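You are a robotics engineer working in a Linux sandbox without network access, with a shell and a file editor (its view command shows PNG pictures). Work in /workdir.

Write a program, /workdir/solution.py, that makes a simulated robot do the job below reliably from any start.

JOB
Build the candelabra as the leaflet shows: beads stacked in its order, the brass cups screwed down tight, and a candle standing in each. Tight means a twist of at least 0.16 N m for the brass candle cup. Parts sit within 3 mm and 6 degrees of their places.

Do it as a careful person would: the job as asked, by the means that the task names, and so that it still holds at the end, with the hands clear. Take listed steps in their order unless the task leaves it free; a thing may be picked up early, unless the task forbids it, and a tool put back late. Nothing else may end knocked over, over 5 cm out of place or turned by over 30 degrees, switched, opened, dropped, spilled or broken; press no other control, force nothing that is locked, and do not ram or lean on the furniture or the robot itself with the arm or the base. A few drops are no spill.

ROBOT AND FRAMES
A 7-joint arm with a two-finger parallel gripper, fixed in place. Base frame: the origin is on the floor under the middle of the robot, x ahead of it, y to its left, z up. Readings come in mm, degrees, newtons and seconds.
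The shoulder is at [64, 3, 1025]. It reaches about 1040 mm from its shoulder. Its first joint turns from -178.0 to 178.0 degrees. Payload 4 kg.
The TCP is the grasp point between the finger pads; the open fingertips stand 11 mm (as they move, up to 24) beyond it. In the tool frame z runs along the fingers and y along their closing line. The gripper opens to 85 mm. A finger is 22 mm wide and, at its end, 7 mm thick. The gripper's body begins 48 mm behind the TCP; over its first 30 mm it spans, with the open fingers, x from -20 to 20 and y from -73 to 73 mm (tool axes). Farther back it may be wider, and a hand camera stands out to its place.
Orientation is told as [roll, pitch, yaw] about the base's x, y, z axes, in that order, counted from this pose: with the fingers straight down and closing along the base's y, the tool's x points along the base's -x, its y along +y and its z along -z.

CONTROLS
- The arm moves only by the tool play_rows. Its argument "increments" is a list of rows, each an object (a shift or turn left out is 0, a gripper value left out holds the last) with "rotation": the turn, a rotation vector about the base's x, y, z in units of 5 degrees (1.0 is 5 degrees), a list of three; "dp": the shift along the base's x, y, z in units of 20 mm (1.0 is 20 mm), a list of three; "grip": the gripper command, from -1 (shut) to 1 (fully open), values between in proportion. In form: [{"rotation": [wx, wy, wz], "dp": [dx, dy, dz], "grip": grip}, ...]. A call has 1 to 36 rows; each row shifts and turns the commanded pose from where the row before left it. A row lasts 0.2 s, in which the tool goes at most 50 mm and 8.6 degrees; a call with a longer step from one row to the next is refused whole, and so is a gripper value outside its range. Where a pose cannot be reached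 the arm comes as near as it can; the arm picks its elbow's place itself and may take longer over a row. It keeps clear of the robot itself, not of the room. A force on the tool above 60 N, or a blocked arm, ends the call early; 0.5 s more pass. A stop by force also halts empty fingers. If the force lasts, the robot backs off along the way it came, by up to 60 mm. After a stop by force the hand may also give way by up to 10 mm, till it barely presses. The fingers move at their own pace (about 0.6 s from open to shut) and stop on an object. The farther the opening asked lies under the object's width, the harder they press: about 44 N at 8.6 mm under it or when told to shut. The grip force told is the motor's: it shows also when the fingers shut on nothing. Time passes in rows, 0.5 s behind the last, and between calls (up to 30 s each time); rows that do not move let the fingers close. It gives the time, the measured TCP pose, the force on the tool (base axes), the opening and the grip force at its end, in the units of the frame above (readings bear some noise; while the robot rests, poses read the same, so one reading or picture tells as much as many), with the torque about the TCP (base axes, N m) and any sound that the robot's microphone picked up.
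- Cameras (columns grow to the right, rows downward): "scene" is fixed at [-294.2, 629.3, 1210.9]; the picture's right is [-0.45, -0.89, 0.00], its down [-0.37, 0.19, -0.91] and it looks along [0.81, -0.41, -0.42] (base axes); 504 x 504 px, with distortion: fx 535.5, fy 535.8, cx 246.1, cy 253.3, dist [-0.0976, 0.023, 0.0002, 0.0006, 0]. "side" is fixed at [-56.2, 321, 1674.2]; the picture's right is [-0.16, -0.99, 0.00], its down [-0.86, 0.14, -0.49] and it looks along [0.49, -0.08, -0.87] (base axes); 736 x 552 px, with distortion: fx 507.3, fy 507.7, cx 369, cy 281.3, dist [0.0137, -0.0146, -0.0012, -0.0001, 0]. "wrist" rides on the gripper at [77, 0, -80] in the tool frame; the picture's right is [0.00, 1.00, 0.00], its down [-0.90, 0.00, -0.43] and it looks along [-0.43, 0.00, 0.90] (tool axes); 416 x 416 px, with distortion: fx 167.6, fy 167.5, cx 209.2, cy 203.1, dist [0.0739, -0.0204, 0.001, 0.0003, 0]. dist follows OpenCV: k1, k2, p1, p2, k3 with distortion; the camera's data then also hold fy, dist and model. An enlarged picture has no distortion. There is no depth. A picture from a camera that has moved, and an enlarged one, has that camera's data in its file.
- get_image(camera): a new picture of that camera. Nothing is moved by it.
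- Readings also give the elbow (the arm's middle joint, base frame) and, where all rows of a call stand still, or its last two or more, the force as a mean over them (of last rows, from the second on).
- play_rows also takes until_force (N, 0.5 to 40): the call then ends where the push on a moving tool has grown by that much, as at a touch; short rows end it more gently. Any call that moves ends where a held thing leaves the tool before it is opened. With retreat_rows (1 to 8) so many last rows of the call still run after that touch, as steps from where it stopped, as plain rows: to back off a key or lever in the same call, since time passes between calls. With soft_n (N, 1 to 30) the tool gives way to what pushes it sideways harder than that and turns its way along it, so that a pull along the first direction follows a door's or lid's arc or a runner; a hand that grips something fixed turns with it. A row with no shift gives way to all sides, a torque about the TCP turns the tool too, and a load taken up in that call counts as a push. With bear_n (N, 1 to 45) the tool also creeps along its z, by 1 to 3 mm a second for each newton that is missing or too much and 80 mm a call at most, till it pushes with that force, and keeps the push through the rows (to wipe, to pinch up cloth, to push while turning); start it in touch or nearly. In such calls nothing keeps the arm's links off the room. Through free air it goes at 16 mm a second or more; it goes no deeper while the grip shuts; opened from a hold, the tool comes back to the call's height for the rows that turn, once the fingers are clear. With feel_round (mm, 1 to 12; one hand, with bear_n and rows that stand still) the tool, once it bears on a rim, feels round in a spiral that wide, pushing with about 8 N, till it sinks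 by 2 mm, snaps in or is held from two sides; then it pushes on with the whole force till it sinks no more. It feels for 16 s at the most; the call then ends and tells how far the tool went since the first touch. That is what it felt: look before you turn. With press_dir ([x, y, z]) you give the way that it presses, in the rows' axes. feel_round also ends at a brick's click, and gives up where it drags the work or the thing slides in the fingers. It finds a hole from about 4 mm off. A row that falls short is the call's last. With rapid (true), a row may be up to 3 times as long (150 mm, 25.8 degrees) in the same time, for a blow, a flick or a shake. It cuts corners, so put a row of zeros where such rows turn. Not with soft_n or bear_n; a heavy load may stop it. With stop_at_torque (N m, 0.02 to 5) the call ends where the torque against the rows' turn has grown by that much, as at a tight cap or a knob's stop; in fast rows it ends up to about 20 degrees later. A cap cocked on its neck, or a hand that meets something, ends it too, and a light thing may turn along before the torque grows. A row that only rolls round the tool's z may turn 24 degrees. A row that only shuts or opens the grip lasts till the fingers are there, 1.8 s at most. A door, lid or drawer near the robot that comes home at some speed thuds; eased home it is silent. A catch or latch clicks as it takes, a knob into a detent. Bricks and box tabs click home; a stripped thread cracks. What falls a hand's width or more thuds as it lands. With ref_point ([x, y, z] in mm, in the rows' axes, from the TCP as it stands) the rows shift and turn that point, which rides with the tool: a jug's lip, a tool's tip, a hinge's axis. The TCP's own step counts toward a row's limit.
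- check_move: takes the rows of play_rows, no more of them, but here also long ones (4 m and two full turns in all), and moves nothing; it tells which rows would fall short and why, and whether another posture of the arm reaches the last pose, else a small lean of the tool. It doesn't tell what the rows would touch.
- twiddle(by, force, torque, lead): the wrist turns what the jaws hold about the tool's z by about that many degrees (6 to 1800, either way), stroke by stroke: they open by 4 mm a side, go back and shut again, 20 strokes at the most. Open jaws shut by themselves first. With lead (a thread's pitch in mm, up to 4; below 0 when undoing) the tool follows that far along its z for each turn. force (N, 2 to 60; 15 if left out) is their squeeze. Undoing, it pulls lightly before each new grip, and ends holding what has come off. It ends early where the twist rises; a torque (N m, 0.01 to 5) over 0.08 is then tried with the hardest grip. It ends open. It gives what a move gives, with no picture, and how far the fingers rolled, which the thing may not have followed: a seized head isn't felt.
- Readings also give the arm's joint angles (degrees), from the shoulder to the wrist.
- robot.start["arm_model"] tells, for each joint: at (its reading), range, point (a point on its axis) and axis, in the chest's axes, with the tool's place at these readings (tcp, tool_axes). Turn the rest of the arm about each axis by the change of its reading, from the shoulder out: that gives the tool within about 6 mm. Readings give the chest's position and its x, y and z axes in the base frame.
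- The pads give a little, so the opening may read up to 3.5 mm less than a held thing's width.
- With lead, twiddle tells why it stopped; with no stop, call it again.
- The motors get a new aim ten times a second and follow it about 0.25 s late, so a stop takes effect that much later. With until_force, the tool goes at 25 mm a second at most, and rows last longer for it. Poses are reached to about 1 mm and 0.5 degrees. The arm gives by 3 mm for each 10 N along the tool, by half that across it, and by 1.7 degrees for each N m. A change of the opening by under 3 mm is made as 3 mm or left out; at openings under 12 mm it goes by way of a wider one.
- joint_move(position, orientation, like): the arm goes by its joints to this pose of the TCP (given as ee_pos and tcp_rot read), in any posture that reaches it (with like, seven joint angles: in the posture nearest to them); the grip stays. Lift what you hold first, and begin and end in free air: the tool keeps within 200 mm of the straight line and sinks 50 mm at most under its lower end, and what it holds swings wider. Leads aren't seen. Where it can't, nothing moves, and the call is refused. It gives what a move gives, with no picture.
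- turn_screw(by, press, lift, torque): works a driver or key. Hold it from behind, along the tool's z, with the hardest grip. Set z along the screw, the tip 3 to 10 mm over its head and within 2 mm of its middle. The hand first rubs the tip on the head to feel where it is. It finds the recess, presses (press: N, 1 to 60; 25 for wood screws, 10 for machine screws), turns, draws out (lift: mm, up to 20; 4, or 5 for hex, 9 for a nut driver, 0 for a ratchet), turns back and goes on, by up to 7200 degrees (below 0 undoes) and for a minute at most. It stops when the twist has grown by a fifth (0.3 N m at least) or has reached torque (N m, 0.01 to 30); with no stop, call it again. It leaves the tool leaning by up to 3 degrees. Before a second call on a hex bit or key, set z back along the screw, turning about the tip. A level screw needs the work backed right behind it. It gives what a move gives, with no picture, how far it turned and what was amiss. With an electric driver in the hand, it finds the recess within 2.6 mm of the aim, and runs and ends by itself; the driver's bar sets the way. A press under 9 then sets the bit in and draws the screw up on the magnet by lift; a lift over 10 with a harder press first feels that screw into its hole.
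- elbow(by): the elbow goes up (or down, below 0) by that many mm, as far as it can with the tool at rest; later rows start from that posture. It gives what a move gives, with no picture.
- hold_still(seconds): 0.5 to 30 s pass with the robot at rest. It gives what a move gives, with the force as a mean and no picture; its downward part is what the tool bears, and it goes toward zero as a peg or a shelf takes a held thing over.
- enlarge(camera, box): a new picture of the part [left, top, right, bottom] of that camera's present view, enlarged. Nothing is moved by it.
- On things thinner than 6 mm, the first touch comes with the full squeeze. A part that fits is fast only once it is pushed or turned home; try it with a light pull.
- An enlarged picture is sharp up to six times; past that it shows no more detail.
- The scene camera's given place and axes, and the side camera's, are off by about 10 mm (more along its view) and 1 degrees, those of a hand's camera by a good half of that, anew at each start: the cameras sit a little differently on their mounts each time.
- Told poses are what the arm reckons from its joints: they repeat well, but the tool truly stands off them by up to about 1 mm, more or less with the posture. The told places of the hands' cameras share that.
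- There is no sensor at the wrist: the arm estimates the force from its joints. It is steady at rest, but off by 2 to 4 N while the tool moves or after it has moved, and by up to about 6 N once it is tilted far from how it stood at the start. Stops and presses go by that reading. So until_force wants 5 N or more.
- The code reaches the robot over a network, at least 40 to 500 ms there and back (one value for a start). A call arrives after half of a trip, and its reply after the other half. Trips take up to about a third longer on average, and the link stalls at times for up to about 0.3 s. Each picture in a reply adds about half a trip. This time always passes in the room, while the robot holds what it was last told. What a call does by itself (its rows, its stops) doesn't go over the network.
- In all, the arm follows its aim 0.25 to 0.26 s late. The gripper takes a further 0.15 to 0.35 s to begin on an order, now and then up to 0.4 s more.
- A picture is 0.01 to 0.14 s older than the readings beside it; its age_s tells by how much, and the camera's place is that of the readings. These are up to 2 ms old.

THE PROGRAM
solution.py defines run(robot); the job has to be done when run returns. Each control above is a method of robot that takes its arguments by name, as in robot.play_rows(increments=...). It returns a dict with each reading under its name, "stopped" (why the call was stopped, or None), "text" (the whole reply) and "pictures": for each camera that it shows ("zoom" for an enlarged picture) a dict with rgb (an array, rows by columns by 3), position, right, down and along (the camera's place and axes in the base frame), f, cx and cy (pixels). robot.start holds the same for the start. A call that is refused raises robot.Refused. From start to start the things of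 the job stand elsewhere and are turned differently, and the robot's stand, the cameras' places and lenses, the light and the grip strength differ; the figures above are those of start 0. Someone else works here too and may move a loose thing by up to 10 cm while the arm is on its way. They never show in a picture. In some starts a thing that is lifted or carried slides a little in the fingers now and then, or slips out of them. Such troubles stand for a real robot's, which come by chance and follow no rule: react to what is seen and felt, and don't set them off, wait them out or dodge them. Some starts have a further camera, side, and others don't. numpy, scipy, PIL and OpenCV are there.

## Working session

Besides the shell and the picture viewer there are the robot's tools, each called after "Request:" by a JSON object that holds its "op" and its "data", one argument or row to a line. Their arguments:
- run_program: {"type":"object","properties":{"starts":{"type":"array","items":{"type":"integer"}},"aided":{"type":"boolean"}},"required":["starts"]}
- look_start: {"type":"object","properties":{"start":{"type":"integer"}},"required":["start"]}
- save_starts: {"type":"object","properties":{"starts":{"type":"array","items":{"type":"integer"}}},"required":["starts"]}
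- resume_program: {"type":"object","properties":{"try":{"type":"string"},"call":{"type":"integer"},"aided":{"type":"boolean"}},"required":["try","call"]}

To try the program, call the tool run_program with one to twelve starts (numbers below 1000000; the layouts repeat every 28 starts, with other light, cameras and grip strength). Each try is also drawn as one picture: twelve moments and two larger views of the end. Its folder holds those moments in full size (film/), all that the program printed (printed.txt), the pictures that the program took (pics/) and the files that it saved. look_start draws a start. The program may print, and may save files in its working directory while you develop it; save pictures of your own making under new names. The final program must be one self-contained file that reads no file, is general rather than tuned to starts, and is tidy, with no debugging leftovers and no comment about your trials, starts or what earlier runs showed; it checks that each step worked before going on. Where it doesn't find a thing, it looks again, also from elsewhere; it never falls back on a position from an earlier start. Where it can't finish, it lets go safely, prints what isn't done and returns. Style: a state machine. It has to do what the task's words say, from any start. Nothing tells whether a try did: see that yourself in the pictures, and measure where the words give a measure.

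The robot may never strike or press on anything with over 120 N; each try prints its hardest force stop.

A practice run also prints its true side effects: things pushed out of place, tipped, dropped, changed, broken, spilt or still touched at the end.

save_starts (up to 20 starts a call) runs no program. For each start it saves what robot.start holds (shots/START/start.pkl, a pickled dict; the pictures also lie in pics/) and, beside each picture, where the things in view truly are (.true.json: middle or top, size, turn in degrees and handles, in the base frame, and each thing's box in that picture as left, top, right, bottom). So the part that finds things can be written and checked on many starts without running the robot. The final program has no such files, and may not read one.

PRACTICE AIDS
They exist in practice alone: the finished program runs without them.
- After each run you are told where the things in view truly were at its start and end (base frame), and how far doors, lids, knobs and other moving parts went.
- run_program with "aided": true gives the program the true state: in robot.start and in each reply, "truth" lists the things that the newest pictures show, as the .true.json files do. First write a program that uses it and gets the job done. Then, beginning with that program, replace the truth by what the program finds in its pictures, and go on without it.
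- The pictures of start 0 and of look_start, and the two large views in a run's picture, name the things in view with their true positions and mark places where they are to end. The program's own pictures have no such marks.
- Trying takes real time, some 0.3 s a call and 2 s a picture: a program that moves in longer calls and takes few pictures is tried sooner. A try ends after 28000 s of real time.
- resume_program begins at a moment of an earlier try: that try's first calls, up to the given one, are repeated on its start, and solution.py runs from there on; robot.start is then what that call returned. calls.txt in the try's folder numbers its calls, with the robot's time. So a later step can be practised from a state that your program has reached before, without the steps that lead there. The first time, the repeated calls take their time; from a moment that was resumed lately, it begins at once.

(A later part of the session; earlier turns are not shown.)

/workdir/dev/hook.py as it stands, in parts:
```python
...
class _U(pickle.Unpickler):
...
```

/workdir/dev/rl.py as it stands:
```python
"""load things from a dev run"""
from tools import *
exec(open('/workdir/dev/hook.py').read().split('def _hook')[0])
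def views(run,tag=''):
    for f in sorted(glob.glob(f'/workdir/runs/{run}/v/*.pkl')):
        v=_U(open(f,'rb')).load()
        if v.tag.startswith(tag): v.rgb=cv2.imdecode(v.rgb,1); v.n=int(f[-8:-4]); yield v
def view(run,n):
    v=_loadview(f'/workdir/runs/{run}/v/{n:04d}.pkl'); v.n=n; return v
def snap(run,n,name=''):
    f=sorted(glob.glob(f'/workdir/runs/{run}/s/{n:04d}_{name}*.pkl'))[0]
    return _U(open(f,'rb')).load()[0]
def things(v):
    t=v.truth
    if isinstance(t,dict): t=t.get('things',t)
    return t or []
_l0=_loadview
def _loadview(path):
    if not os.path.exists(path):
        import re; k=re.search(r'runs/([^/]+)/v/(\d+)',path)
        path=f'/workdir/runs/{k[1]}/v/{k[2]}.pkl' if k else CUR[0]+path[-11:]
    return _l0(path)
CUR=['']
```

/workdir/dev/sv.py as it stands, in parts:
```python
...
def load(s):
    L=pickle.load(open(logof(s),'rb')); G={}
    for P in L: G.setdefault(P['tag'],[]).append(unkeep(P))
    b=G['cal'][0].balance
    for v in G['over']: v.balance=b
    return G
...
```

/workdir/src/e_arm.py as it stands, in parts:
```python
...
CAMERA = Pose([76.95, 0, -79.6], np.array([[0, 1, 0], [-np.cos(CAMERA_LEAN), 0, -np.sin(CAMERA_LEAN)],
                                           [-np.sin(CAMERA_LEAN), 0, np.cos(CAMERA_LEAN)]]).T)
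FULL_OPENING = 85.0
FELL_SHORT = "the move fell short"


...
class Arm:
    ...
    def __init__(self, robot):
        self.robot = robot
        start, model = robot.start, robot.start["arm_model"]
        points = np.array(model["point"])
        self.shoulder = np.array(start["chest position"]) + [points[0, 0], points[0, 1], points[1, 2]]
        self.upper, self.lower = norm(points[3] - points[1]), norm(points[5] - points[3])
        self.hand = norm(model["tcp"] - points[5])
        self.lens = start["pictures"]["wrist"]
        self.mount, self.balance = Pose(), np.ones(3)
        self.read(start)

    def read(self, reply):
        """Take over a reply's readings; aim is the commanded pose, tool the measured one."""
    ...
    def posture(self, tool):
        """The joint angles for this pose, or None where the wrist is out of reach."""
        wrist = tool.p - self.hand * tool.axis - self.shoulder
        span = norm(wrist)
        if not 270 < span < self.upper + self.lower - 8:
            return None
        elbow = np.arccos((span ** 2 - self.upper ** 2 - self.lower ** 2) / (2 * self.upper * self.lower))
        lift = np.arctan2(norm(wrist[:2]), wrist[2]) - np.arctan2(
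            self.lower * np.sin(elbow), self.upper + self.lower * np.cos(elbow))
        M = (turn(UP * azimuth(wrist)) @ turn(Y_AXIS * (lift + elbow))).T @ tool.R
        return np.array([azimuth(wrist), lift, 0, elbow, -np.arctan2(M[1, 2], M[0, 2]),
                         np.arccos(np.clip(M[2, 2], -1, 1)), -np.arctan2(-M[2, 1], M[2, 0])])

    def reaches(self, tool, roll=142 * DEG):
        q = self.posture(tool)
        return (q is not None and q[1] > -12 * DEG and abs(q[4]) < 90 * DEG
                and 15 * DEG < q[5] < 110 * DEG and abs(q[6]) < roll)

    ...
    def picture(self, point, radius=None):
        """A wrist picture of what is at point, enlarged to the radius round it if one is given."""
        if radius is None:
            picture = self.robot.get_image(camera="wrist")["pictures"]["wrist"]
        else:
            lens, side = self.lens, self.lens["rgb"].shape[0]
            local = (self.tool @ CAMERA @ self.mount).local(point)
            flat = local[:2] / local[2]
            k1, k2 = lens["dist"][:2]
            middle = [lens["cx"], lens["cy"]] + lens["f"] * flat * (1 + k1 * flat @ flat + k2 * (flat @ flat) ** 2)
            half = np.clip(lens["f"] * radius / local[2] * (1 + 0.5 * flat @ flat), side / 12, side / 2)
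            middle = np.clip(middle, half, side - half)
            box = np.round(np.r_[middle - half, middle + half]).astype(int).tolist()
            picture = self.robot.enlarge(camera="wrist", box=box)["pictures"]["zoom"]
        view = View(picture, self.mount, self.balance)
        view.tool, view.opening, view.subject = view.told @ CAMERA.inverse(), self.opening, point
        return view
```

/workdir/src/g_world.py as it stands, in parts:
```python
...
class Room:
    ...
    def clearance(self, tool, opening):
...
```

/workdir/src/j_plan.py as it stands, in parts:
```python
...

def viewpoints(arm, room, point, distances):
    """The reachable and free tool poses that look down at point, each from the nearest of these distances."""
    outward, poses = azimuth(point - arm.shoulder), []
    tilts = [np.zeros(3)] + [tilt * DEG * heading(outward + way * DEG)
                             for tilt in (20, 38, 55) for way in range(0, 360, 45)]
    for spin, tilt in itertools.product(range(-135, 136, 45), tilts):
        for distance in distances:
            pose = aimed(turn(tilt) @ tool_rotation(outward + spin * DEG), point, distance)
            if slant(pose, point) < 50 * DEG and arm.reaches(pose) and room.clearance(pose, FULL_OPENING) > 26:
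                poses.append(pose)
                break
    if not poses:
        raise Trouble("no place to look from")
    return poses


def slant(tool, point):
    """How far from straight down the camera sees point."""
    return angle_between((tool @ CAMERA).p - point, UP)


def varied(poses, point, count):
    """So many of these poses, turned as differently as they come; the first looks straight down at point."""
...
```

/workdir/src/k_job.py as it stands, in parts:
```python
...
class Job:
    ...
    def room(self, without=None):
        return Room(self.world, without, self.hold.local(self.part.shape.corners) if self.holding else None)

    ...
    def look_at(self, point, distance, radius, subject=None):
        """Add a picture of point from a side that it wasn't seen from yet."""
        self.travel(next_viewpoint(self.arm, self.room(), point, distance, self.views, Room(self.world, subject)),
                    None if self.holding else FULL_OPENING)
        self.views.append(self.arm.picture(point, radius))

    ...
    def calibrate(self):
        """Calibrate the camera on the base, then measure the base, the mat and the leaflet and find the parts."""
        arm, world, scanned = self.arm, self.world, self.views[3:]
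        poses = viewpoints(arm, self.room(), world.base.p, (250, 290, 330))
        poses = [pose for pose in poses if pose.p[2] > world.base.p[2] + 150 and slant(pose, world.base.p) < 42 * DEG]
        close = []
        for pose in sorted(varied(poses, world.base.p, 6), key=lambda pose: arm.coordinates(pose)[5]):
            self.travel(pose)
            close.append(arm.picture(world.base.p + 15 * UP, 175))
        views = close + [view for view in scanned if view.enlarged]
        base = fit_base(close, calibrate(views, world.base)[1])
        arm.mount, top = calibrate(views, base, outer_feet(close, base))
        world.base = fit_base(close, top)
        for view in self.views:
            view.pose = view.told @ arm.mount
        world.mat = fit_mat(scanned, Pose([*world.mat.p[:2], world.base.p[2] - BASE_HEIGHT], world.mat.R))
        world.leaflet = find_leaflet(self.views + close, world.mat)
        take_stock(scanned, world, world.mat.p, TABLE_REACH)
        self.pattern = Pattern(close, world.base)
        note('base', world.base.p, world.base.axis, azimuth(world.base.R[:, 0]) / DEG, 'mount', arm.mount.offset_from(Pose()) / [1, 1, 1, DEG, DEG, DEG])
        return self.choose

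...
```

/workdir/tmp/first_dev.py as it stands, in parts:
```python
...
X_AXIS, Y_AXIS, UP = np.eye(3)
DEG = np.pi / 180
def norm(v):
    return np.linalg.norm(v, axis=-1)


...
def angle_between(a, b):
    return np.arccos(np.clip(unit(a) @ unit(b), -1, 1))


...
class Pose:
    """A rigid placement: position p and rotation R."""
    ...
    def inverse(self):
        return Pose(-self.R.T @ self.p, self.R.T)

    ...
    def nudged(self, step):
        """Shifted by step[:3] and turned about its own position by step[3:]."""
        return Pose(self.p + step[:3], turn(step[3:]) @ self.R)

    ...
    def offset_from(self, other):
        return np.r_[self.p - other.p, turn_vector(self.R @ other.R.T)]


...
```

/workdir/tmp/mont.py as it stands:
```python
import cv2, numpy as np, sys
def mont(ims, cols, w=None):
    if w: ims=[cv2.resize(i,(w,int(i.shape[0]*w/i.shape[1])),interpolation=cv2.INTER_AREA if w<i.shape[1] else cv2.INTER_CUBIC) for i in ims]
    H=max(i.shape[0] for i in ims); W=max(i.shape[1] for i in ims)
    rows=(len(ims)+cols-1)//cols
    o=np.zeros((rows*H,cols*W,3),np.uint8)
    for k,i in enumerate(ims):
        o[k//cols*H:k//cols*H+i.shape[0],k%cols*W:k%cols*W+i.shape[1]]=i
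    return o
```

```bash
cd /workdir; cat src/a_geometry.py src/b_kit.py src/c_camera.py; cat src/h_base.py
```

```text
"""Build the bead candelabra: thread the beads, screw on the cups, stand the candles in them.

Everything is measured with the wrist camera, which the program calibrates on the patterned
base. Lengths are in mm and angles in radians unless a name says otherwise.
"""
import functools
import itertools
from dataclasses import dataclass

import cv2
import numpy as np
from scipy.optimize import least_squares
from scipy.spatial.transform import Rotation

# ----------------------------------------------------------------------------- geometry

X_AXIS, Y_AXIS, UP = np.eye(3)
DEG = np.pi / 180


def norm(v):
    return np.linalg.norm(v, axis=-1)


def unit(v):
    v = np.asarray(v, float)
    return v / np.maximum(norm(v), 1e-12)[..., None]


def wrap(angle, period=2 * np.pi):
    return (angle + period / 2) % period - period / 2


def heading(angle):
    return np.array([np.cos(angle), np.sin(angle), 0.0])


def azimuth(v):
    return np.arctan2(v[1], v[0])


def angle_between(a, b):
    return np.arccos(np.clip(unit(a) @ unit(b), -1, 1))


def turn(vector):
    """The rotation matrix of a rotation vector."""
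    return cv2.Rodrigues(np.asarray(vector, float))[0]


def turn_vector(R):
    return Rotation.from_matrix(R).as_rotvec()


def swing(a, b):
    """The shortest rotation that takes direction a to direction b."""
    axis = np.cross(a, b)
    if norm(axis) < 1e-9:
        axis = np.cross(a, X_AXIS if abs(a[0]) < 0.9 else Y_AXIS)
    return turn(unit(axis) * angle_between(a, b))


class Pose:
    """A rigid placement: position p and rotation R."""

    def __init__(self, p=(0, 0, 0), R=None):
        self.p = np.array(p, float)
        self.R = np.eye(3) if R is None else R

    @property
    def axis(self):
        return self.R[:, 2]

    def __matmul__(self, other):
        return Pose(self.p + self.R @ other.p, self.R @ other.R)

    def inverse(self):
        return Pose(-self.R.T @ self.p, self.R.T)

    def apply(self, points):
        return np.asarray(points, float) @ self.R.T + self.p

    def local(self, points):
        return (np.asarray(points, float) - self.p) @ self.R

    def shifted(self, shift):
        return Pose(self.p + shift, self.R)

    def nudged(self, step):
        """Shifted by step[:3] and turned about its own position by step[3:]."""
        return Pose(self.p + step[:3], turn(step[3:]) @ self.R)

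    def spun(self, about, angle):
        """Turned round the z axis of another pose."""
        return about @ Pose(R=turn(UP * angle)) @ about.inverse() @ self

    def offset_from(self, other):
        return np.r_[self.p - other.p, turn_vector(self.R @ other.R.T)]


def crossing(a, a_rays, b, b_rays):
    """Where rays from a come nearest to their partners from b, and how near."""
    across = np.cross(a_rays, b_rays)
    run = np.einsum("ij,ij->i", np.cross(b - a, b_rays), across) / np.einsum("ij,ij->i", across, across)
    return a + a_rays * run[:, None], abs(unit(across) @ (b - a))


def ring(radius, z, count, phase=0.0):
    a = phase + np.arange(count) * 2 * np.pi / count
    return np.c_[radius * np.cos(a), radius * np.sin(a), np.full(count, float(z))]


def grid(*axes):
    return np.stack(np.meshgrid(*axes, indexing="ij"), -1).reshape(-1, len(axes))


def spaced(low, high, step):
    return np.linspace(low, high, max(2, int(np.ceil(abs(high - low) / step)) + 1))


BOX_CORNERS = grid(*[[False, True]] * 3)


def ramp(x, low, high):
    return np.clip((x - low) / (high - low), 0, 1)


# ----------------------------------------------------------------------------- the kit

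class Solid:
    """A rigid thing made of convex pieces, each given by its corners."""

    sides, holes = 0, ()

    def __init__(self, *pieces):
        self.pieces, self.corners = pieces, np.concatenate(pieces)
        self.size = norm(self.corners).max()


class Shape(Solid):
    """A convex part, given by its outline (radius, z) about its bore; sides > 0 makes a prism.

    holes are (radius, z, facing, dark) circles, seen from the end that they face.
    grip_band is the stretch of z where the jaws can take it; flips tells whether its ends are alike.
    rests are the tilts of its bore, in degrees, at which it can lie on a table.
    """

    def __init__(self, outline, grip_band, sides=0, holes=(), flips=True, rests=(0, 90)):
        self.outline = np.array(outline, float)
        self.grip_band, self.sides, self.holes, self.flips, self.rests = grip_band, sides, holes, flips, rests
        self.bottom, self.top = self.outline[0, 1], self.outline[-1, 1]
        self.width = 2 * self.outline[:, 0].max()
        count, phase = (sides, np.pi / sides) if sides else (40, 0.0)
        self.radius = self.width / 2 / np.cos(phase)
        self.rings = [ring(r / np.cos(phase), z, count, phase) for r, z in self.outline]
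        super().__init__(np.concatenate(self.rings))
        self.skin = self.surface(4.0)

    def surface(self, step):
        """Points spread over the surface, as a round body."""
        points = []
        outline = np.r_[[[0, self.bottom]], self.outline * [2 * self.radius / self.width, 1], [[0, self.top]]]
        for a, b in zip(outline, outline[1:]):
            for t in spaced(0, 1, step / norm(b - a))[1:]:
                r, z = a + (b - a) * t
                points.append(ring(r, z, max(1, int(2 * np.pi * r / step))))
        return np.concatenate(points)


def bead_shape(outline, grip_band, sides=0, **more):
    depth = outline[-1][1] - 1.6
    return Shape(outline, grip_band, sides, [(4.6, depth, 1, True), (4.6, -depth, -1, True)], **more)


CONE = bead_shape([(21.2, -12), (22, -11), (22, -3.8), (11, 12)], (-11, -4), flips=False, rests=(0, 90, 125, 180))
BALL = bead_shape([(np.sqrt(17.5 ** 2 - z * z), z) for z in np.linspace(-14, 14, 11)], (-3, 3))
DISC = bead_shape([(21.5, -8), (23, -3.5), (23, 3.5), (21.5, 8)], (-4, 4))
CUBE = bead_shape([(14, -13), (15, -12), (15, 12), (14, 13)], (-12, 12), 4)
HEXAGON = bead_shape([(18, -10), (19, -9), (19, 9), (18, 10)], (-9, 9), 6)
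CUP = Shape([(9, -17), (14.45, -11.5), (14.45, 16.4), (13.8, 17)], (-6, 16),
            holes=[(11.4, 16, 1, False), (11.4, -3.3, 1, False), (4, -17, -1, True)], flips=False, rests=(0, 90, 180))
CANDLE = Shape([(10, -52), (11, -50.5), (11, 42), (8.6, 47), (3.3, 51.5)], (8, 42), flips=False)
CANDLE.skin = np.r_[CANDLE.skin, [[0, 0, 57], [0, 0, 62]]]     # the wick
CUP_DEPTH, THREAD_PITCH = 20.3, 1.25

BEADS = {"cone": CONE, "ball": BALL, "disc": DISC, "cube": CUBE, "hexagon": HEXAGON}

# Each rod's place along the base and its height.
RODS = {"short": (-100.0, 75.0), "medium": (100.0, 93.0), "tall": (0.0, 125.0)}

ROD_SET = Solid(*[np.r_[ring(4, 0, 16), ring(4, height - 1, 16), ring(3.2, height, 16)] + place * X_AXIS
                  for place, height in RODS.values()])

# The leaflet's steps 2 to 6.
THREADING = [
    ("short", "teal", "cone"), ("tall", "purple", "hexagon"), ("medium", "red", "cone"),
    ("short", "yellow", "ball"), ("tall", "pink", "ball"), ("medium", "yellow", "cube"),
    ("short", "red", "disc"), ("tall", "green", "cube"), ("medium", "blue", "disc"),
    ("tall", "orange", "disc"), ("medium", "white", "hexagon"),
    ("tall", "blue", "ball"),
]

BASE_SIZE, BASE_HEIGHT = (310.0, 80.0), 32.0
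MAT_SIZE, MAT_THICKNESS = (800.0, 340.0), 10.0
RACK_SIZE, RACK_HEIGHT, RACK_DEPTH, RACK_PITCH = (162.0, 42.0), 20.0, 16.0, 55.0
LEAFLET_SIZE, LEAFLET_LEAN = (470.0, 330.0), 60 * DEG
TABLE_REACH = 575.0     # the hand keeps within this of the mat's middle, along the mat

# Hue in degrees, its tolerance, the least and the most saturation; white has no hue.
# Gold is brass together with its highlights and shadows.
COLOURS = {
    "red": (358, 9, 0.42, 1), "orange": (22, 9, 0.45, 1), "brass": (39, 13, 0.36, 1), "yellow": (49, 9, 0.40, 1),
    "green": (128, 22, 0.25, 1), "teal": (178, 17, 0.28, 1), "blue": (222, 14, 0.36, 1),
    "purple": (270, 17, 0.25, 1), "pink": (335, 13, 0.20, 1),
    "gold": (46, 18, 0.2, 1), "wax": (46, 15, 0.095, 0.195), "wood": (38, 14, 0.10, 0.36), "white": None,
}

# ----------------------------------------------------------------------------- pictures

class View:
    """One picture with the camera's pose; mount is the correction of that pose."""

    def __init__(self, picture, mount=None, balance=(1, 1, 1)):
        self.rgb = picture["rgb"]
        axes = np.array([picture["right"], picture["down"], picture["along"]], float).T
        self.told = Pose(picture["position"], Rotation.from_matrix(axes).as_matrix())
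        self.pose = self.told @ mount if mount else self.told
        self.K = np.array([[picture["f"], 0, picture["cx"]],
                           [0, picture.get("fy", picture["f"]), picture["cy"]], [0, 0, 1.0]])
        self.enlarged = "dist" not in picture
        if not self.enlarged:
            maps = cv2.initUndistortRectifyMap(self.K, np.asarray(picture["dist"], float), None, self.K,
                                               self.rgb.shape[1::-1], cv2.CV_32FC1)
            self.rgb = cv2.remap(self.rgb, *maps, cv2.INTER_CUBIC, borderMode=cv2.BORDER_REPLICATE)
        self.focal, self.centre = np.diag(self.K)[:2], self.K[:2, 2]
        self.balance = np.float32(balance)
        self.tool = self.opening = self.subject = None
        self._layers = {}

    def project(self, points):
        local = self.pose.local(points)
        return local[..., :2] / np.maximum(local[..., 2:], 1e-3) * self.focal + self.centre

    def scale_at(self, point):
        """Pixels per mm at this point."""
        return self.focal[0] / max(self.pose.local(point)[2], 1.0)

    def rays(self, pixels):
        flat = (np.asarray(pixels, float) - self.centre) / self.focal
        return unit(np.concatenate([flat, np.ones_like(flat[..., :1])], -1) @ self.pose.R.T)

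    def on_plane(self, pixels, point, normal=UP):
        rays = self.rays(pixels)
        return self.pose.p + rays * ((point - self.pose.p) @ normal / (rays @ normal))[..., None]

    def inside(self, pixels, margin=2):
        height, width = self.rgb.shape[:2]
        u, v = pixels[..., 0], pixels[..., 1]
        return (u > margin) & (u < width - 1 - margin) & (v > margin) & (v < height - 1 - margin)

    def sees(self, pixels):
        """Which of these pixels (rows by columns by 2) lie in the picture and beside the hand."""
        return self.inside(pixels, 8) & (sample(self.hand_mask(), pixels) == 0)

    def hand_mask(self):
        """The pixels that the robot's own hand covers."""
        if "hand" not in self._layers:
            mask = np.zeros(self.rgb.shape[:2], np.uint8)
            for low, high in zip(*hand_boxes(self.opening)[:, :-3]):
                corners = self.tool.apply(box_corners(low - 1.5, high + 1.5))
                pixels = np.clip(self.project(corners), -8000, 8000).astype(np.int32)
                cv2.fillConvexPoly(mask, cv2.convexHull(pixels), 1)
            self._layers["hand"] = mask
        return self._layers["hand"]

    def smooth(self):
        """The white-balanced, lightly smoothed picture, from 0 to about 1."""
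        if "smooth" not in self._layers:
            image = self.rgb.astype(np.float32) * (self.balance / 255)
            self._layers["smooth"] = cv2.GaussianBlur(image, (0, 0), 0.8)
        return self._layers["smooth"]

    def likeness(self, colour):
        """How well each pixel matches the named colour, from 0 to 1."""
        if colour not in self._layers:
            hue, saturation, value = cv2.split(cv2.cvtColor(self.smooth(), cv2.COLOR_RGB2HSV))
            if COLOURS[colour] is None:
                match = ramp(saturation, 0.20, 0.12) * ramp(value, 0.35, 0.55)
            else:
                middle, spread, least, most = COLOURS[colour]
                match = (ramp(abs(wrap(hue - middle, 360)), 1.5 * spread, spread) * ramp(value, 0.08, 0.16)
                         * ramp(saturation, 0.7 * least, least) * ramp(saturation, 1.2 * most, most))
            self._layers[colour] = match.astype(np.float32)
        return self._layers[colour]


def sample(image, pixels):
    return cv2.remap(image, pixels.astype(np.float32), None, cv2.INTER_LINEAR)



# ----------------------------------------------------------------------------- the base and the camera's mount

ENOUGH_MATCHES = 15


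def features(image, mask):
    """The places and descriptors of the SIFT features in an image that runs from 0 to 1."""
    sift = cv2.SIFT_create(contrastThreshold=0.03, enable_precise_upscale=True)
    keys, looks = sift.detectAndCompute(np.uint8(255 * np.clip(image, 0, 1)), np.uint8(mask))
    return np.array([key.pt for key in keys]).reshape(-1, 2), looks


def flat_matches(first, second, tolerance):
    """The indices of those features of two images that match and lie on one plane."""
    none = np.zeros((2, 0), int)
    if min(len(first[0]), len(second[0])) < ENOUGH_MATCHES:
        return none
    pairs = np.array([(a.queryIdx, a.trainIdx) for a, b in cv2.BFMatcher().knnMatch(first[1], second[1], k=2)
                      if a.distance < 0.75 * b.distance], int).reshape(-1, 2)
    pairs = pairs[np.unique(pairs[:, 1], return_index=True)[1]]
    if len(pairs) < ENOUGH_MATCHES:
        return none
    _, agree = cv2.findHomography(first[0][pairs[:, 0]], second[0][pairs[:, 1]], cv2.RANSAC, tolerance)
    return pairs[agree.ravel() > 0].T if agree.sum() >= ENOUGH_MATCHES else none


def most_likely(misses, count):
    """The unknowns that keep themselves and misses(x) small, all in standard deviations; outliers count little."""
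    return least_squares(lambda x: np.r_[2 * np.arcsinh(misses(x) / 2), x], np.zeros(count)).x


def laid_on(chart, view):
    """The view's brightness laid on the chart, and which cells it sees."""
    pixels = view.project(chart.points)
    grey = view.rgb.mean(-1, dtype=np.float32)
    return sample(grey / np.percentile(grey, 99), pixels), view.sees(pixels)


def flecks(view, base, margin):
    """The features on and round the base's top: their cells, descriptors and pixels in the view."""
    chart = Chart(base, BASE_SIZE[0] / 2 + margin, 0.6)
    image, seen = laid_on(chart, view)
    cells, looks = features(image, seen & on_base(base.local(chart.points), margin))
    return cells, looks, view.project(chart.point(cells))


def calibrate(views, base, ruler=None):
    """Find the camera's mount and the plane of the base's top, which make its flecks fall on each other.

    ruler holds the feet of the outer rods as the views now place them; their true distance is known.
    Each view may stand a little off its told pose; the views are left at their best poses.
    """
    found = [flecks(view, base, 25.0) for view in views]
    anchor = max(found, key=lambda own: sum(flat_matches(own, other, 1.2).size for other in found if other is not own))
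    pixels = np.full((len(views), len(anchor[0]), 2), np.nan)
    for row, own in zip(pixels, found):
        mine, theirs = flat_matches(own, anchor, 1.2)
        row[theirs] = own[2][mine]
    pixels = pixels[:, np.isfinite(pixels[..., 0]).sum(0) >= 3]
    if ruler is not None:
        pixels = np.concatenate([[view.project(ruler) for view in views], pixels], 1)
    seen = np.isfinite(pixels[..., 0])
    if (seen.sum(1) >= 25).sum() < 4:
        raise Trouble("the base's pattern isn't seen well enough")
    scale = np.r_[[8.0] * 3, [0.02] * 3, 20, 0.2, 0.2, ([0.4] * 3 + [0.06 * DEG] * 3) * len(views)]

    def arrange(x):
        x = x * scale
        mount = Pose().nudged(x[:6])
        for view, error in zip(views, x[9:].reshape(-1, 6)):
            view.pose = (view.told @ mount).nudged(error)
        return mount, base.nudged(np.r_[0, 0, x[6:9], 0])

    def misses(x):
        top = arrange(x)[1]
        points = np.nanmean([view.on_plane(own, top.p, top.axis) for view, own in zip(views, pixels)], 0)
        stretch = 0.0 if ruler is None else norm(points[0] - points[1]) - (RODS["medium"][0] - RODS["short"][0])
        return np.r_[([view.project(points) for view in views] - pixels)[seen].ravel() / 0.25, stretch / 0.1]

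    return arrange(most_likely(misses, len(scale)))


def fit_base(views, top):
    """The pose of the base in the plane of top, from its bare rods."""
    chart = Chart(top, 180, 1.0)
    rough, _ = chart.best_row(chart.column(views, "brass", (30, 45, 60, 70)), RODS["medium"][0], 4.0,
                              np.arange(-15, 15.1, 0.75) * DEG)
    guesses = [rough @ Pose(R=turn(UP * yaw)) for yaw in (0, np.pi)]
    fit = best_fit(ROD_SET, "brass", guesses, views, lambda guess: stiffness(guess, 50, 0.05, 0.02 * DEG, 1), reach=3.0)
    if fit.support < 0.4:
        raise Trouble("the rods aren't seen")
    return fit.pose


def outer_feet(views, base):
    """Where the two outer rods stand on the base, each measured by itself."""
    prior = stiffness(base, 50, 0.01, 1e-5, 1e-5)
    return np.array([refine(Solid(piece), "brass", base, views, (1.5, 1, 1, 0.8), prior).pose.apply([place, 0, 0])
                     for piece, (place, _) in zip(ROD_SET.pieces, RODS.values()) if place])


class Pattern:
    """The flecks on the base's top, by which one picture tells where the base is."""

    def __init__(self, views, base):
        chart = Chart(base, BASE_SIZE[0] / 2, 0.6)
        layers = np.ma.array([np.ma.array(image, mask=~seen) for image, seen in (laid_on(chart, v) for v in views)])
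        self.flecks = features(np.ma.median(layers, 0).filled(0), on_base(base.local(chart.points), -2))
        self.points, self.base = base.local(chart.point(self.flecks[0])), base

    def locate(self, views, base, margin, slack):
        """The base's pose, sought within margin of this one; slack is how far it may have risen, in mm."""
        sights = []
        for view in views:
            own = flecks(view, base, margin)
            mine, theirs = flat_matches(own, self.flecks, 1.5)
            if len(mine):
                sights.append((view, own[2][mine], self.points[theirs]))
        if not sights:
            return None
        scale = np.array([100, 100, slack, slack / 500, slack / 500, 1])

        def misses(x):
            pose = base.nudged(x * scale)
            return np.concatenate([(view.project(pose.apply(points)) - pixels).ravel() / 0.5
                                   for view, pixels, points in sights])

        return base.nudged(most_likely(misses, 6) * scale)
```

```bash
cd /workdir/dev; cat tools.py | head -30; python t30.py 2>&1 | tail -70 | cut -c1-200
```

```text
import sys,glob,pickle,time,json,os
sys.path.insert(0,'/workdir/tmp')
from mont import mont
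for _f in sorted(glob.glob('/workdir/src/*.py')): exec(compile(open(_f).read(),_f,'exec'))
np.set_printoptions(precision=2,suppress=True,linewidth=200)
def draw(view,shape,pose,creases=False,im=None,k=1,normals=False):
    if im is None: im=cv2.resize(view.rgb[:,:,::-1].copy(),None,fx=k,fy=k,interpolation=cv2.INTER_CUBIC)
    P,N,K=model_edges(shape,pose,view,1.5,creases)
    for p,n,kk in zip((view.project(P)+.5)*k-.5,N,K):
        if abs(p).max()>1e4: continue
        cv2.circle(im,(int(p[0]*16),int(p[1]*16)),10,[(0,255,0),(255,255,0),(255,0,255)][kk],-1,cv2.LINE_AA,4)
        if normals: cv2.line(im,tuple(p.astype(int)),tuple((p+8*n).astype(int)),(255,255,255))
    return im
def put(im,s,row=0): cv2.putText(im,s,(3,14+15*row),0,.45,(0,0,0),3); cv2.putText(im,s,(3,14+15*row),0,.45,(0,255,255),1); return im
def save(ims,cols,w=None,name='a'): cv2.imwrite(f'/workdir/tmp/{name}.png',mont(ims,cols,w))
def hmount(h): return Pose(h[:3],turn(np.radians(h[3:])))
031_start49 586 [ -12.  298. 1214.] [ 85  13 -22 123  24  60 -51]
021_start14 144 [ -16.  301. 1165.] [  83   21  -26  126   61   56 -137]
031_start49 588 [ 154.  261. 1303.] [ 60   0 -10 117   0  63   1]
031_start49 590 [ 301.  -50. 1202.] [ 28   7  45 135 -33  72 108]
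021_start24 23 [ 222.  209. 1339.] [  9  -4 -39 113  -2  48  -2]
021_start10 206 [ 206.  225. 1098.] [102  41  66 140  -1  11 -33]
021_start6 437 [ 138.  273. 1301.] [ 32   2 -43 116   2  62 129]
031_start39 167 [-117.  284. 1156.] [  86   31  -48  122   71   67 -142]
031_start30 126 [ -11.  309. 1150.] [157  52  89 129 -38  32 -31]
021_start6 23 [ 239.  196. 1330.] [  7  -4 -37 114  -3  47   2]
031_start35 292 [ 263.  165. 1104.] [ 72  29  44 141  55  22 -92]
021_start1 457 [   3.  311. 1159.] [  91   21  -12  126   60   50 -134]
020_start7 288 [ 264.  165. 1106.] [ 71  29  43 140  55  23 -91]
031_start48 249 [ -73.  304. 1161.] [  84   27  -40  123   67   62 -138]
021_start24 258 [  83.  303. 1113.] [ 97  26  15 132  27  26 -12]
021_start6 165 [ 299.  -97. 1155.] [-74  35 -72 135 -10  30  51]
021_start3 146 [ 276.  151. 1180.] [ 42  11   9 134  -3  35   4]
021_start5 284 [ -30.  313. 1147.] [  90   24  -20  125   65   52 -138]
021_start24 256 [  85.  303. 1114.] [ 96  26  15 132  27  26 -11]
031_start48 270 [  95.  302. 1092.] [129  47  68 134 -31  13   2]
021_start24 260 [  97.  303. 1065.] [ 97  35  19 134  31  14 -15]
021_start3 23 [ 211.  239. 1338.] [ 16  -1 -40 111   5  48 -14]
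021_start10 271 [ 283.  147. 1332.] [ 12  -3 -19 114  -6  47  12]
021_start19 163 [ -41.  317. 1097.] [144  40  52 128  25  15 -53]
021_start6 144 [ 218.  233. 1105.] [  67   26   15  136   67   34 -102]
021_start19 143 [-118.  297. 1156.] [  88   30  -44  120   70   65 -139]
021_start18 230 [ 107.  303. 1096.] [ 99  30  23 133  66  29 -98]
021_start23 24 [ 102.  305. 1338.] [ 35   4 -50 107  20  53 -46]
021_start23 17 [ 293.  133. 1339.] [ -6  -4 -33 113 -12  50  27]
021_start10 306 [ 323.  -20. 1149.] [-53  33 -66 135 -17  28  56]
021_start6 444 [ 199.  256. 1188.] [ 43  15 -22 128   9  39  82]
021_start0 186 [ 273.  176. 1295.] [ 63  -1  24 119   0  23   0]
021_start24 169 [ 258.  198. 1188.] [ 58  12  15 131  -5  38   6]
021_start1 232 [  19.  325. 1155.] [151  51  88 126 -35  32 -35]
021_start3 248 [ 252.  209. 1183.] [ 23  16 -28 129  12  38 -13]
021_start10 17 [ 285.  167. 1322.] [  3   0 -32 114   0  45   0]
021_start6 449 [ 122.  309. 1072.] [ 62  36 -22 130  50  34  98]
021_start6 451 [ 122.  310. 1107.] [ 58  31 -27 129  44  40 106]
021_start6 427 [ 178.  281. 1186.] [ 58  16 -11 126   5  39  41]
031_start41 277 [ -42.  331. 1148.] [  91   26  -21  122   66   53 -135]
least x
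021_start10 126 [-132.  387. 1084.] [ 107   40  -14  109   40   67 -114]
031_start37 255 [-118.  484. 1099.] [112  45   4  91  32  69 -94]
021_start19 143 [-118.  297. 1156.] [  88   30  -44  120   70   65 -139]
031_start39 167 [-117.  284. 1156.] [  86   31  -48  122   71   67 -142]
021_start18 250 [-103.  273. 1160.] [  83   29  -51  125   69   68 -143]
031_start40 147 [-100.  504. 1104.] [114  46  11  88  27  68 -88]
031_start39 146 [ -99.  399. 1099.] [ 104   38  -12  109   70   46 -129]
021_start19 468 [ -92.  384. 1214.] [ 90  27 -30 104  59  66 -75]
031_start40 126 [ -91.  349. 1090.] [154  50  63 120 -28  17 -45]
021_start10 283 [ -75.  370. 1099.] [ 102   35  -10  116   72   45 -135]
031_start48 249 [ -73.  304. 1161.] [  84   27  -40  123   67   62 -138]
021_start3 290 [ -72.  260. 1149.] [  81   27  -47  130   68   65 -149]
021_start18 499 [ -60.  380. 1095.] [ 146   49   60  116  -18   19 -143]
031_start48 147 [ -60.  409. 1096.] [142  49  56 111  -9  21 -62]
021_start18 518 [ -51.  292. 1160.] [  84   23  -34  126   64   59 -140]
031_start30 280 [ -49.  253. 1353.] [  25   16 -103  109   49   89 -114]
027_start19 597 [ -48.  373. 1099.] [145  47  60 118 -13  18 -58]
031_start45 154 [ -46.  464. 1089.] [134  52  51 101  -8  24 -61]
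021_start0 271 [ -45.  358. 1095.] [148  50  65 121 -28  18 -45]
027_start19 839 [ -45.  367. 1103.] [148  49  65 119 -26  19   0]
031_start41 277 [ -42.  331. 1148.] [  91   26  -21  122   66   53 -135]
021_start19 163 [ -41.  317. 1097.] [144  40  52 128  25  15 -53]
031_start41 155 [ -40.  289. 1158.] [  85   22  -31  128   64   57 -141]
021_start19 357 [ -31.  386. 1093.] [142  50  61 117 -21  18  -5]
021_start5 284 [ -30.  313. 1147.] [  90   24  -20  125   65   52 -138]
021_start10 145 [ -28.  407. 1103.] [ 102   36    0  111   64   40 -127]
031_start49 159 [ -23.  291. 1164.] [  86   20  -25  128   61   56 -138]
031_start45 417 [ -18.  407. 1098.] [136  47  54 113  -2  20 -68]
021_start14 144 [ -16.  301. 1165.] [  83   21  -26  126   61   56 -137]
```

```bash
cd /workdir; for r in runs/031_*; do echo $r; grep "trial" $r/log.txt | cut -c1-80 | tr '\n' ';'; echo; done
```

```text
runs/031_start30

runs/031_start32

runs/031_start35
  . trial [0.31 0.26 0.27 0.38 0.14];  . trial [0.18 0.19 0.31 0.3  0.26];  . trial [0.29 0.24 0.3  0.2  0.23];
runs/031_start36
  . trial [0.   0.   0.07 0.01 0.05];  . trial [0.04 0.15 0.21 0.22 0.14];  . trial [0.27 0.16 0.24 0.15 0.18];  . trial [0.33 0.29 0.29 0.17 0.18];  . trial [0.01 0.02 0.05 0.03 0.01];  . trial [0.22 0.08 0.12 0.17 0.21];  . trial [0.27 0.11 0.08 0.33 0.24];  . trial [0.32 0.24 0.32 0.19 0.19];
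runs/031_start37
  . trial [ 0.04  0.02 -0.01 -0.02  0.12];  . trial [0.18 0.4  0.2  0.16 0.23];  . trial [0.17 0.16 0.26 0.32 0.35];  . trial [0.27 0.24 0.22 0.29 0.25];
runs/031_start39
  . trial [0.32 0.38 0.42 0.47 0.45];  . trial [0.31 0.41 0.46 0.58 0.51];  . trial [0.3  0.41 0.46 0.28 0.33];
runs/031_start40
  . trial [0.1  0.37 0.29 0.28 0.19];  . trial [0.34 0.44 0.43 0.24 0.35];  . trial [0.02 0.12 0.04 0.07 0.08];  . trial [0.11 0.16 0.15 0.24 0.24];  . trial [0.36 0.37 0.34 0.28 0.17];
runs/031_start41
  . trial [-0.09 -0.1  -0.05 -0.08  0.01];  . trial [ 0.07  0.15 -0.    0.05  0.  ];  . trial [0.35 0.35 0.28 0.36 0.46];  . trial [-0.07  0.04 -0.01  0.11  0.07];  . trial [-0.05 -0.13 -0.02 -0.   -0.01];  . trial [ 0.06 -0.07 -0.13 -0.   -0.01];  . trial [-0.12  0.03  0.1   0.17  0.02];  . trial [0.23 0.21 0.38 0.35 0.51];  . trial [0.4  0.45 0.53 0.27 0.37];
runs/031_start44

runs/031_start45

runs/031_start48

runs/031_start49
  . trial [ 0.09  0.01  0.03 -0.08 -0.05];  . trial [0.21 0.27 0.41 0.5  0.5 ];  . trial [ 0.02  0.01 -0.04  0.03  0.04];  . trial [ 0.12  0.1  -0.06  0.08  0.13];  . trial [0.39 0.31 0.41 0.4  0.45];  . trial [0.28 0.26 0.35 0.29 0.26];
```

```bash
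cd /workdir/dev; python t30.py 2>&1 | head -48 | cut -c1-170
```

```text
031_start30 169 the arm would meet the robot's b tcp [116. 324. 910.] wrist [ -46.  253. 1164.] cam [ 128.  328. 1040.] [  75   22  -47  132   63   60 -144]
031_start30 178 the arm would meet the robot's b tcp [114. 324. 909.] wrist [ -50.  252. 1161.] cam [ 125.  328. 1040.] [  78   22  -44  132   63   60 -145]
031_start30 196 the arm would meet the robot's b tcp [126. 336. 920.] wrist [ -32.  256. 1173.] cam [ 140.  337. 1050.] [  81   16  -34  132   61   52 -138]
031_start32 169 the arm would meet the robot's b tcp [118. 324. 853.] wrist [ -30.  249. 1115.] cam [ 88. 376. 970.] [  75   32  -46  137   77   57 -111]
031_start32 241 the arm would meet the robot's b tcp [118. 324. 981.] wrist [ -28.  249. 1243.] cam [  89.  376. 1098.] [  53   58 -112  125   66  117 -109]
031_start44 209 the arm would meet the robot's b tcp [124. 316. 901.] wrist [  -4.  260. 1177.] cam [ 152.  329. 1028.] [  91   13  -15  133   49   41 -120]
031_start44 227 the arm would meet the robot's b tcp [124. 317. 901.] wrist [  -2.  263. 1178.] cam [ 153.  331. 1028.] [  90   13  -15  132   48   42 -119]
9843
031_start30 280 [ -49.  253. 1353.] [  25   16 -103  109   49   89 -114]
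031_start44 303 [  -1.  259. 1376.] [ 84  -5 -17 108  25  73 -83]
031_start37 169 [  27.  262. 1096.] [149  58  86 141 -61  26  30]
021_start0 166 [  34.  265. 1157.] [ 91  16  -5 135  53  51 -97]
021_start3 290 [ -72.  260. 1149.] [  81   27  -47  130   68   65 -149]
031_start49 584 [ 152.  235. 1243.] [ 64   2  -5 128   0  50 -43]
031_start37 147 [  81.  272. 1103.] [137  54  84 139 -52  23  22]
021_start23 148 [ 237. -157. 1153.] [-79  19 -45 139 -35  44  90]
021_start24 254 [ 241.  152. 1166.] [ 59  11  22 140 -46  33 -22]
021_start18 171 [ 104.  267. 1154.] [ 98  17  22 135  48  44 -90]
031_start49 330 [  96.  272. 1158.] [ 74  16 -10 134  55  53 -97]
031_start41 155 [ -40.  289. 1158.] [  85   22  -31  128   64   57 -141]
021_start18 250 [-103.  273. 1160.] [  83   29  -51  125   69   68 -143]
031_start49 159 [ -23.  291. 1164.] [  86   20  -25  128   61   56 -138]
021_start5 158 [ 119.  267. 1093.] [  98   29   27  138   67   27 -104]
031_start45 178 [   6.  294. 1104.] [  70   34  -40  132   78   61 -111]
021_start18 518 [ -51.  292. 1160.] [  84   23  -34  126   64   59 -140]
031_start49 586 [ -12.  298. 1214.] [ 85  13 -22 123  24  60 -51]
021_start14 144 [ -16.  301. 1165.] [  83   21  -26  126   61   56 -137]
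031_start49 588 [ 154.  261. 1303.] [ 60   0 -10 117   0  63   1]
031_start49 590 [ 301.  -50. 1202.] [ 28   7  45 135 -33  72 108]
021_start24 23 [ 222.  209. 1339.] [  9  -4 -39 113  -2  48  -2]
021_start10 206 [ 206.  225. 1098.] [102  41  66 140  -1  11 -33]
021_start6 437 [ 138.  273. 1301.] [ 32   2 -43 116   2  62 129]
031_start39 167 [-117.  284. 1156.] [  86   31  -48  122   71   67 -142]
031_start30 126 [ -11.  309. 1150.] [157  52  89 129 -38  32 -31]
021_start6 23 [ 239.  196. 1330.] [  7  -4 -37 114  -3  47   2]
031_start35 292 [ 263.  165. 1104.] [ 72  29  44 141  55  22 -92]
021_start1 457 [   3.  311. 1159.] [  91   21  -12  126   60   50 -134]
020_start7 288 [ 264.  165. 1106.] [ 71  29  43 140  55  23 -91]
031_start48 249 [ -73.  304. 1161.] [  84   27  -40  123   67   62 -138]
021_start24 258 [  83.  303. 1113.] [ 97  26  15 132  27  26 -12]
021_start6 165 [ 299.  -97. 1155.] [-74  35 -72 135 -10  30  51]
021_start3 146 [ 276.  151. 1180.] [ 42  11   9 134  -3  35   4]
021_start5 284 [ -30.  313. 1147.] [  90   24  -20  125   65   52 -138]
021_start24 256 [  85.  303. 1114.] [ 96  26  15 132  27  26 -11]
031_start48 270 [  95.  302. 1092.] [129  47  68 134 -31  13   2]
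021_start24 260 [  97.  303. 1065.] [ 97  35  19 134  31  14 -15]
021_start3 23 [ 211.  239. 1338.] [ 16  -1 -40 111   5  48 -14]
021_start10 271 [ 283.  147. 1332.] [ 12  -3 -19 114  -6  47  12]
```

```bash
cd /workdir/dev; cat t32.py; cat > t33.py <<'E'
from rl import *
from rl import _U
for d in sorted(glob.glob('../runs/031_*')+glob.glob('../runs/021_*')):
    run=d.split('/')[-1]
    f=sorted(glob.glob(d+'/s/*_calibrate.pkl'))[-1]; CUR[0]=d
    try: job=_U(open(f,'rb')).load()[0]
    except Exception as e: print(run,'load',e); continue
    arm,world=job.arm,job.world; job.holding=False
    poses=viewpoints(arm,job.room(),world.base.p,(250,290,330)); n=len(poses)
    poses=[pose for pose in poses if pose.p[2] > world.base.p[2] + 150 and slant(pose, world.base.p) < 42 * DEG]
    ch=varied(poses,world.base.p,6); R=np.array([p.R for p in ch]); R-=R.mean(0)
    print(run,world.base.p.round(),n,len(poses),np.sqrt(np.linalg.eigvalsh(np.einsum('nij,nik->jk',R,R))),[int(angle_between(p.axis,-UP)/DEG) for p in ch])
E
python t33.py
```

```text
"""per run: mean of 'shifted' account offsets, entered depths, base offsets"""
import re,sys,numpy as np
np.set_printoptions(precision=1,suppress=True,linewidth=200)
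for run in sys.argv[1:]:
    H=[];B=[];S=[];E=[];first=False;name=''
    for l in open(f'/workdir/runs/{run}/log.txt'):
        if l.startswith('--- pick'): first=True; name=l
        if l.startswith('  . held') and first and not re.search('cup|candle',name):
            a=re.findall(r'\[([^\]]+)\]',l); H.append(np.array(a[2].split(),float)); first=False
        if l.startswith('  . base [') and 'mount' not in l: B.append(np.array(re.findall(r'\[([^\]]+)\]',l)[0].split(),float))
        if l.startswith('  . seated'): S.append(np.array(re.findall(r'\[([^\]]+)\]',l)[0].split(),float))
        if 'mount [' in l: m=l.split('mount ')[1].strip()
    print(run,'held',np.median(H,0)[:3],'base',np.median(B,0)[:3],np.std(B,0)[:3],'seated',np.median(S,0)[:3],m)
021_start0 [591. 295. 779.] 56 11 [0.94 2.43 2.44] [0, 0, 54, 37, 0, 0]
021_start1 [670. 302. 771.] 48 7 [0.   2.45 2.45] [0, 0, 0, 0, 0, 0]
021_start10 [610. 306. 771.] 52 7 [0.   2.45 2.45] [0, 0, 0, 0, 0, 0]
021_start14 [632. 349. 771.] 48 7 [0.   2.43 2.43] [0, 0, 0, 0, 0, 0]
021_start15 [665. 310. 771.] 48 7 [0.   2.45 2.45] [0, 0, 0, 0, 0, 0]
021_start18 [590. 370. 787.] 52 7 [0.   2.45 2.45] [0, 0, 0, 0, 0, 0]
021_start19 [515. 573. 787.] 34 3 [0.   1.03 1.03] [37, 37, 37]
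021_start23 [488. 371. 787.] 70 11 [1.14 2.34 2.37] [0, 54, 0, 54, 37, 0]
021_start24 [620. 229. 787.] 56 9 [0.65 2.38 2.4 ] [0, 0, 37, 0, 37, 0]
021_start3 [648. 225. 787.] 54 7 [0.   2.45 2.45] [0, 0, 0, 0, 0, 0]
021_start5 [628. 421. 779.] 31 2 [ nan 1.41 1.41] [37, 37]
021_start6 [638. 217. 779.] 54 9 [0.65 2.38 2.4 ] [0, 0, 37, 0, 38, 0]
031_start30 [627. 227. 779.] 57 13 [1.13 2.34 2.38] [0, 0, 54, 37, 54, 0]
031_start32 [546. 425. 795.] 52 7 [0.   2.45 2.45] [0, 0, 0, 0, 0, 0]
031_start35 [642. -40. 779.] 58 12 [1.33 2.35 2.36] [0, 54, 38, 38, 0, 54]
031_start36 [623. 364. 763.] 48 7 [0.   2.45 2.45] [0, 0, 0, 0, 0, 0]
031_start37 [422. 442. 787.] 66 11 [1.18 2.33 2.37] [0, 0, 54, 37, 0, 37]
031_start39 [555. 354. 779.] 56 11 [0.97 2.43 2.44] [0, 54, 0, 54, 0, 0]
031_start40 [561. 379. 779.] 53 9 [0.65 2.38 2.4 ] [0, 0, 38, 0, 37, 0]
031_start41 [681. 341. 779.] 31 3 [0.24 1.6  1.6 ] [37, 37, 37]
031_start44 [576. 322. 787.] 57 10 [0.65 2.38 2.4 ] [0, 37, 0, 0, 37, 0]
031_start45 [528. 452. 763.] 52 8 [0.56 2.39 2.4 ] [0, 0, 38, 0, 0, 0]
031_start48 [596. 386. 771.] 48 7 [0.   2.38 2.38] [0, 0, 0, 0, 0, 0]
031_start49 [610. 357. 787.] 49 7 [0.   2.45 2.45] [0, 0, 0, 0, 0, 0]/workdir/dev/t33.py:12: RuntimeWarning: invalid value encountered in sqrt
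  print(run,world.base.p.round(),n,len(poses),np.sqrt(np.linalg.eigvalsh(np.einsum('nij,nik->jk',R,R))),[int(angle_between(p.axis,-UP)/DEG) for p in ch])
```

```bash
cd /workdir; python - <<'E'
import re
def sub(f,a,b,n=1):
    s=open(f).read(); assert s.count(a)==n,(f,a,s.count(a)); open(f,'w').write(s.replace(a,b))
A='src/e_arm.py'; P='src/j_plan.py'; J='src/k_job.py'
sub(A,'FULL_OPENING = 85.0\n','FULL_OPENING = 85.0\nBODY_REACH = 280.0      # how near the wrist may come to the middle of the robot\n')
sub(A,'''        wrist = tool.p - self.hand * tool.axis - self.shoulder
        span = norm(wrist)
        if not 270 < span < self.upper + self.lower - 8:
''','''        wrist = tool.p - self.hand * tool.axis - self.shoulder
        span = norm(wrist)
        if not 270 < span < self.upper + self.lower - 8 or norm((wrist + self.shoulder)[:2]) < BODY_REACH:
''')
sub(A,'''        self.mount, self.balance = Pose(), np.ones(3)
''','''        self.camera, self.camera_offsets = CAMERA, []     # the camera in the tool frame, as it is told
        self.mount, self.balance = Pose(), np.ones(3)
''')
sub(A,'(self.tool @ CAMERA @ self.mount)','(self.tool @ self.camera @ self.mount)')
sub(A,'''        view.tool, view.opening, view.subject = view.told @ CAMERA.inverse(), self.opening, point
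''','''        self.camera_offsets.append((self.tool.inverse() @ view.told).offset_from(CAMERA))
        self.camera = CAMERA.nudged(np.median(self.camera_offsets, 0))
        view.tool, view.opening, view.subject = view.told @ self.camera.inverse(), self.opening, point
''')
sub(P,'''def viewpoints(arm, room, point, distances):
    """The reachable and free tool poses that look down at point, each from the nearest of these distances."""''','''def viewpoints(arm, room, point, distances, most_slant=50 * DEG, lowest=0.0):
    """The reachable and free tool poses that look down at point, each from the nearest of these distances."""''')
sub(P,'''            if slant(pose, point) < 50 * DEG and arm.reaches(pose) and room.clearance(pose, FULL_OPENING) > 26:
''','''            if (slant(pose, point) < most_slant and pose.p[2] > lowest and arm.reaches(pose)
                    and room.clearance(pose, FULL_OPENING) > 26):
''')
sub(J,'''        poses = viewpoints(arm, self.room(), world.base.p, (250, 290, 330))
        poses = [pose for pose in poses if pose.p[2] > world.base.p[2] + 150 and slant(pose, world.base.p) < 42 * DEG]
''','''        poses = viewpoints(arm, self.room(), world.base.p, (250, 275, 300, 330), 42 * DEG, world.base.p[2] + 150)
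''')
sub(J,'''        """Add a picture of point from a side that it wasn't seen from yet."""
''','''        """Add a picture of point from a side that it wasn't seen from yet; a new try looks from elsewhere."""
        distance *= 1 + 0.1 * (self.tries % 4)
''')
sub('dev/t33.py','''viewpoints(arm,job.room(),world.base.p,(250,290,330)); n=len(poses)
    poses=[pose for pose in poses if pose.p[2] > world.base.p[2] + 150 and slant(pose, world.base.p) < 42 * DEG]''','''viewpoints(arm,job.room(),world.base.p,(250,275,300,330),42*DEG,world.base.p[2]+150); n=len(poses)''')
sub('dev/t33.py','for p in ch])','for p in ch],[int(slant(p,world.base.p)/DEG) for p in ch],[int(norm((p@CAMERA).p-world.base.p)) for p in ch])')
E
cd dev; python t33.py
```

```text
021_start0 [591. 295. 779.] 52 52 [1.06 2.45 2.45] [19, 19, 38, 38, 19, 19]
021_start1 [670. 302. 771.] 36 36 [1.11 2.45 2.45] [19, 19, 54, 19, 55, 19]
021_start10 [610. 306. 771.] 48 48 [1.06 2.45 2.45] [19, 19, 38, 38, 19, 19]
021_start14 [632. 349. 771.] 40 40 [1.17 2.38 2.41] [19, 19, 19, 54, 54, 19]
021_start15 [665. 310. 771.] 36 36 [1.11 2.45 2.45] [19, 19, 54, 19, 54, 19]
021_start18 [590. 370. 787.] 46 46 [1.06 2.45 2.45] [19, 19, 38, 37, 19, 19]
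021_start19 [515. 573. 787.] 32 32 [1.03 2.43 2.44] [19, 19, 54, 19, 54, 19]
021_start23 [488. 371. 787.] 52 52 [1.18 2.41 2.43] [19, 19, 54, 19, 19, 37]
021_start24 [620. 229. 787.] 52 52 [1.2  2.38 2.41] [19, 0, 54, 19, 19, 54]
021_start3 [648. 225. 787.] 48 48 [1.22 2.4  2.41] [19, 38, 19, 37, 54, 19]
021_start5 [628. 421. 779.] 29 29 [1.03 2.43 2.44] [19, 19, 54, 19, 54, 19]
021_start6 [638. 217. 779.] 50 50 [1.22 2.4  2.41] [19, 37, 19, 37, 55, 19]
031_start30 [627. 227. 779.] 52 52 [1.06 2.45 2.45] [19, 19, 38, 38, 19, 19]
031_start32 [546. 425. 795.] 46 46 [1.06 2.45 2.45] [19, 19, 37, 37, 19, 19]
031_start35 [642. -40. 779.] 52 52 [1.21 2.4  2.43] [19, 37, 19, 37, 38, 19]
031_start36 [623. 364. 763.] 42 42 [1.06 2.45 2.45] [19, 19, 37, 37, 19, 19]
031_start37 [422. 442. 787.] 52 52 [1.18 2.41 2.43] [19, 19, 54, 19, 19, 37]
031_start39 [555. 354. 779.] 52 52 [1.21 2.4  2.43] [19, 37, 19, 37, 38, 19]
031_start40 [561. 379. 779.] 48 48 [1.16 2.43 2.44] [19, 19, 54, 19, 19, 54]
031_start41 [681. 341. 779.] 29 29 [1.03 2.43 2.44] [19, 19, 54, 19, 54, 19]
031_start44 [576. 322. 787.] 52 52 [1.16 2.41 2.44] [19, 0, 37, 54, 19, 19]
031_start45 [528. 452. 763.] 46 46 [1.06 2.45 2.45] [19, 19, 38, 38, 19, 19]
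031_start48 [596. 386. 771.] 46 46 [1.06 2.45 2.45] [19, 19, 37, 37, 19, 19]
031_start49 [610. 357. 787.] 46 46 [1.06 2.45 2.45] [19, 19, 37, 37, 19, 19]Traceback (most recent call last):
  File "<stdin>", line 40, in <module>
  File "<stdin>", line 3, in sub
AssertionError: ('dev/t33.py', 'for p in ch])', 2)
```

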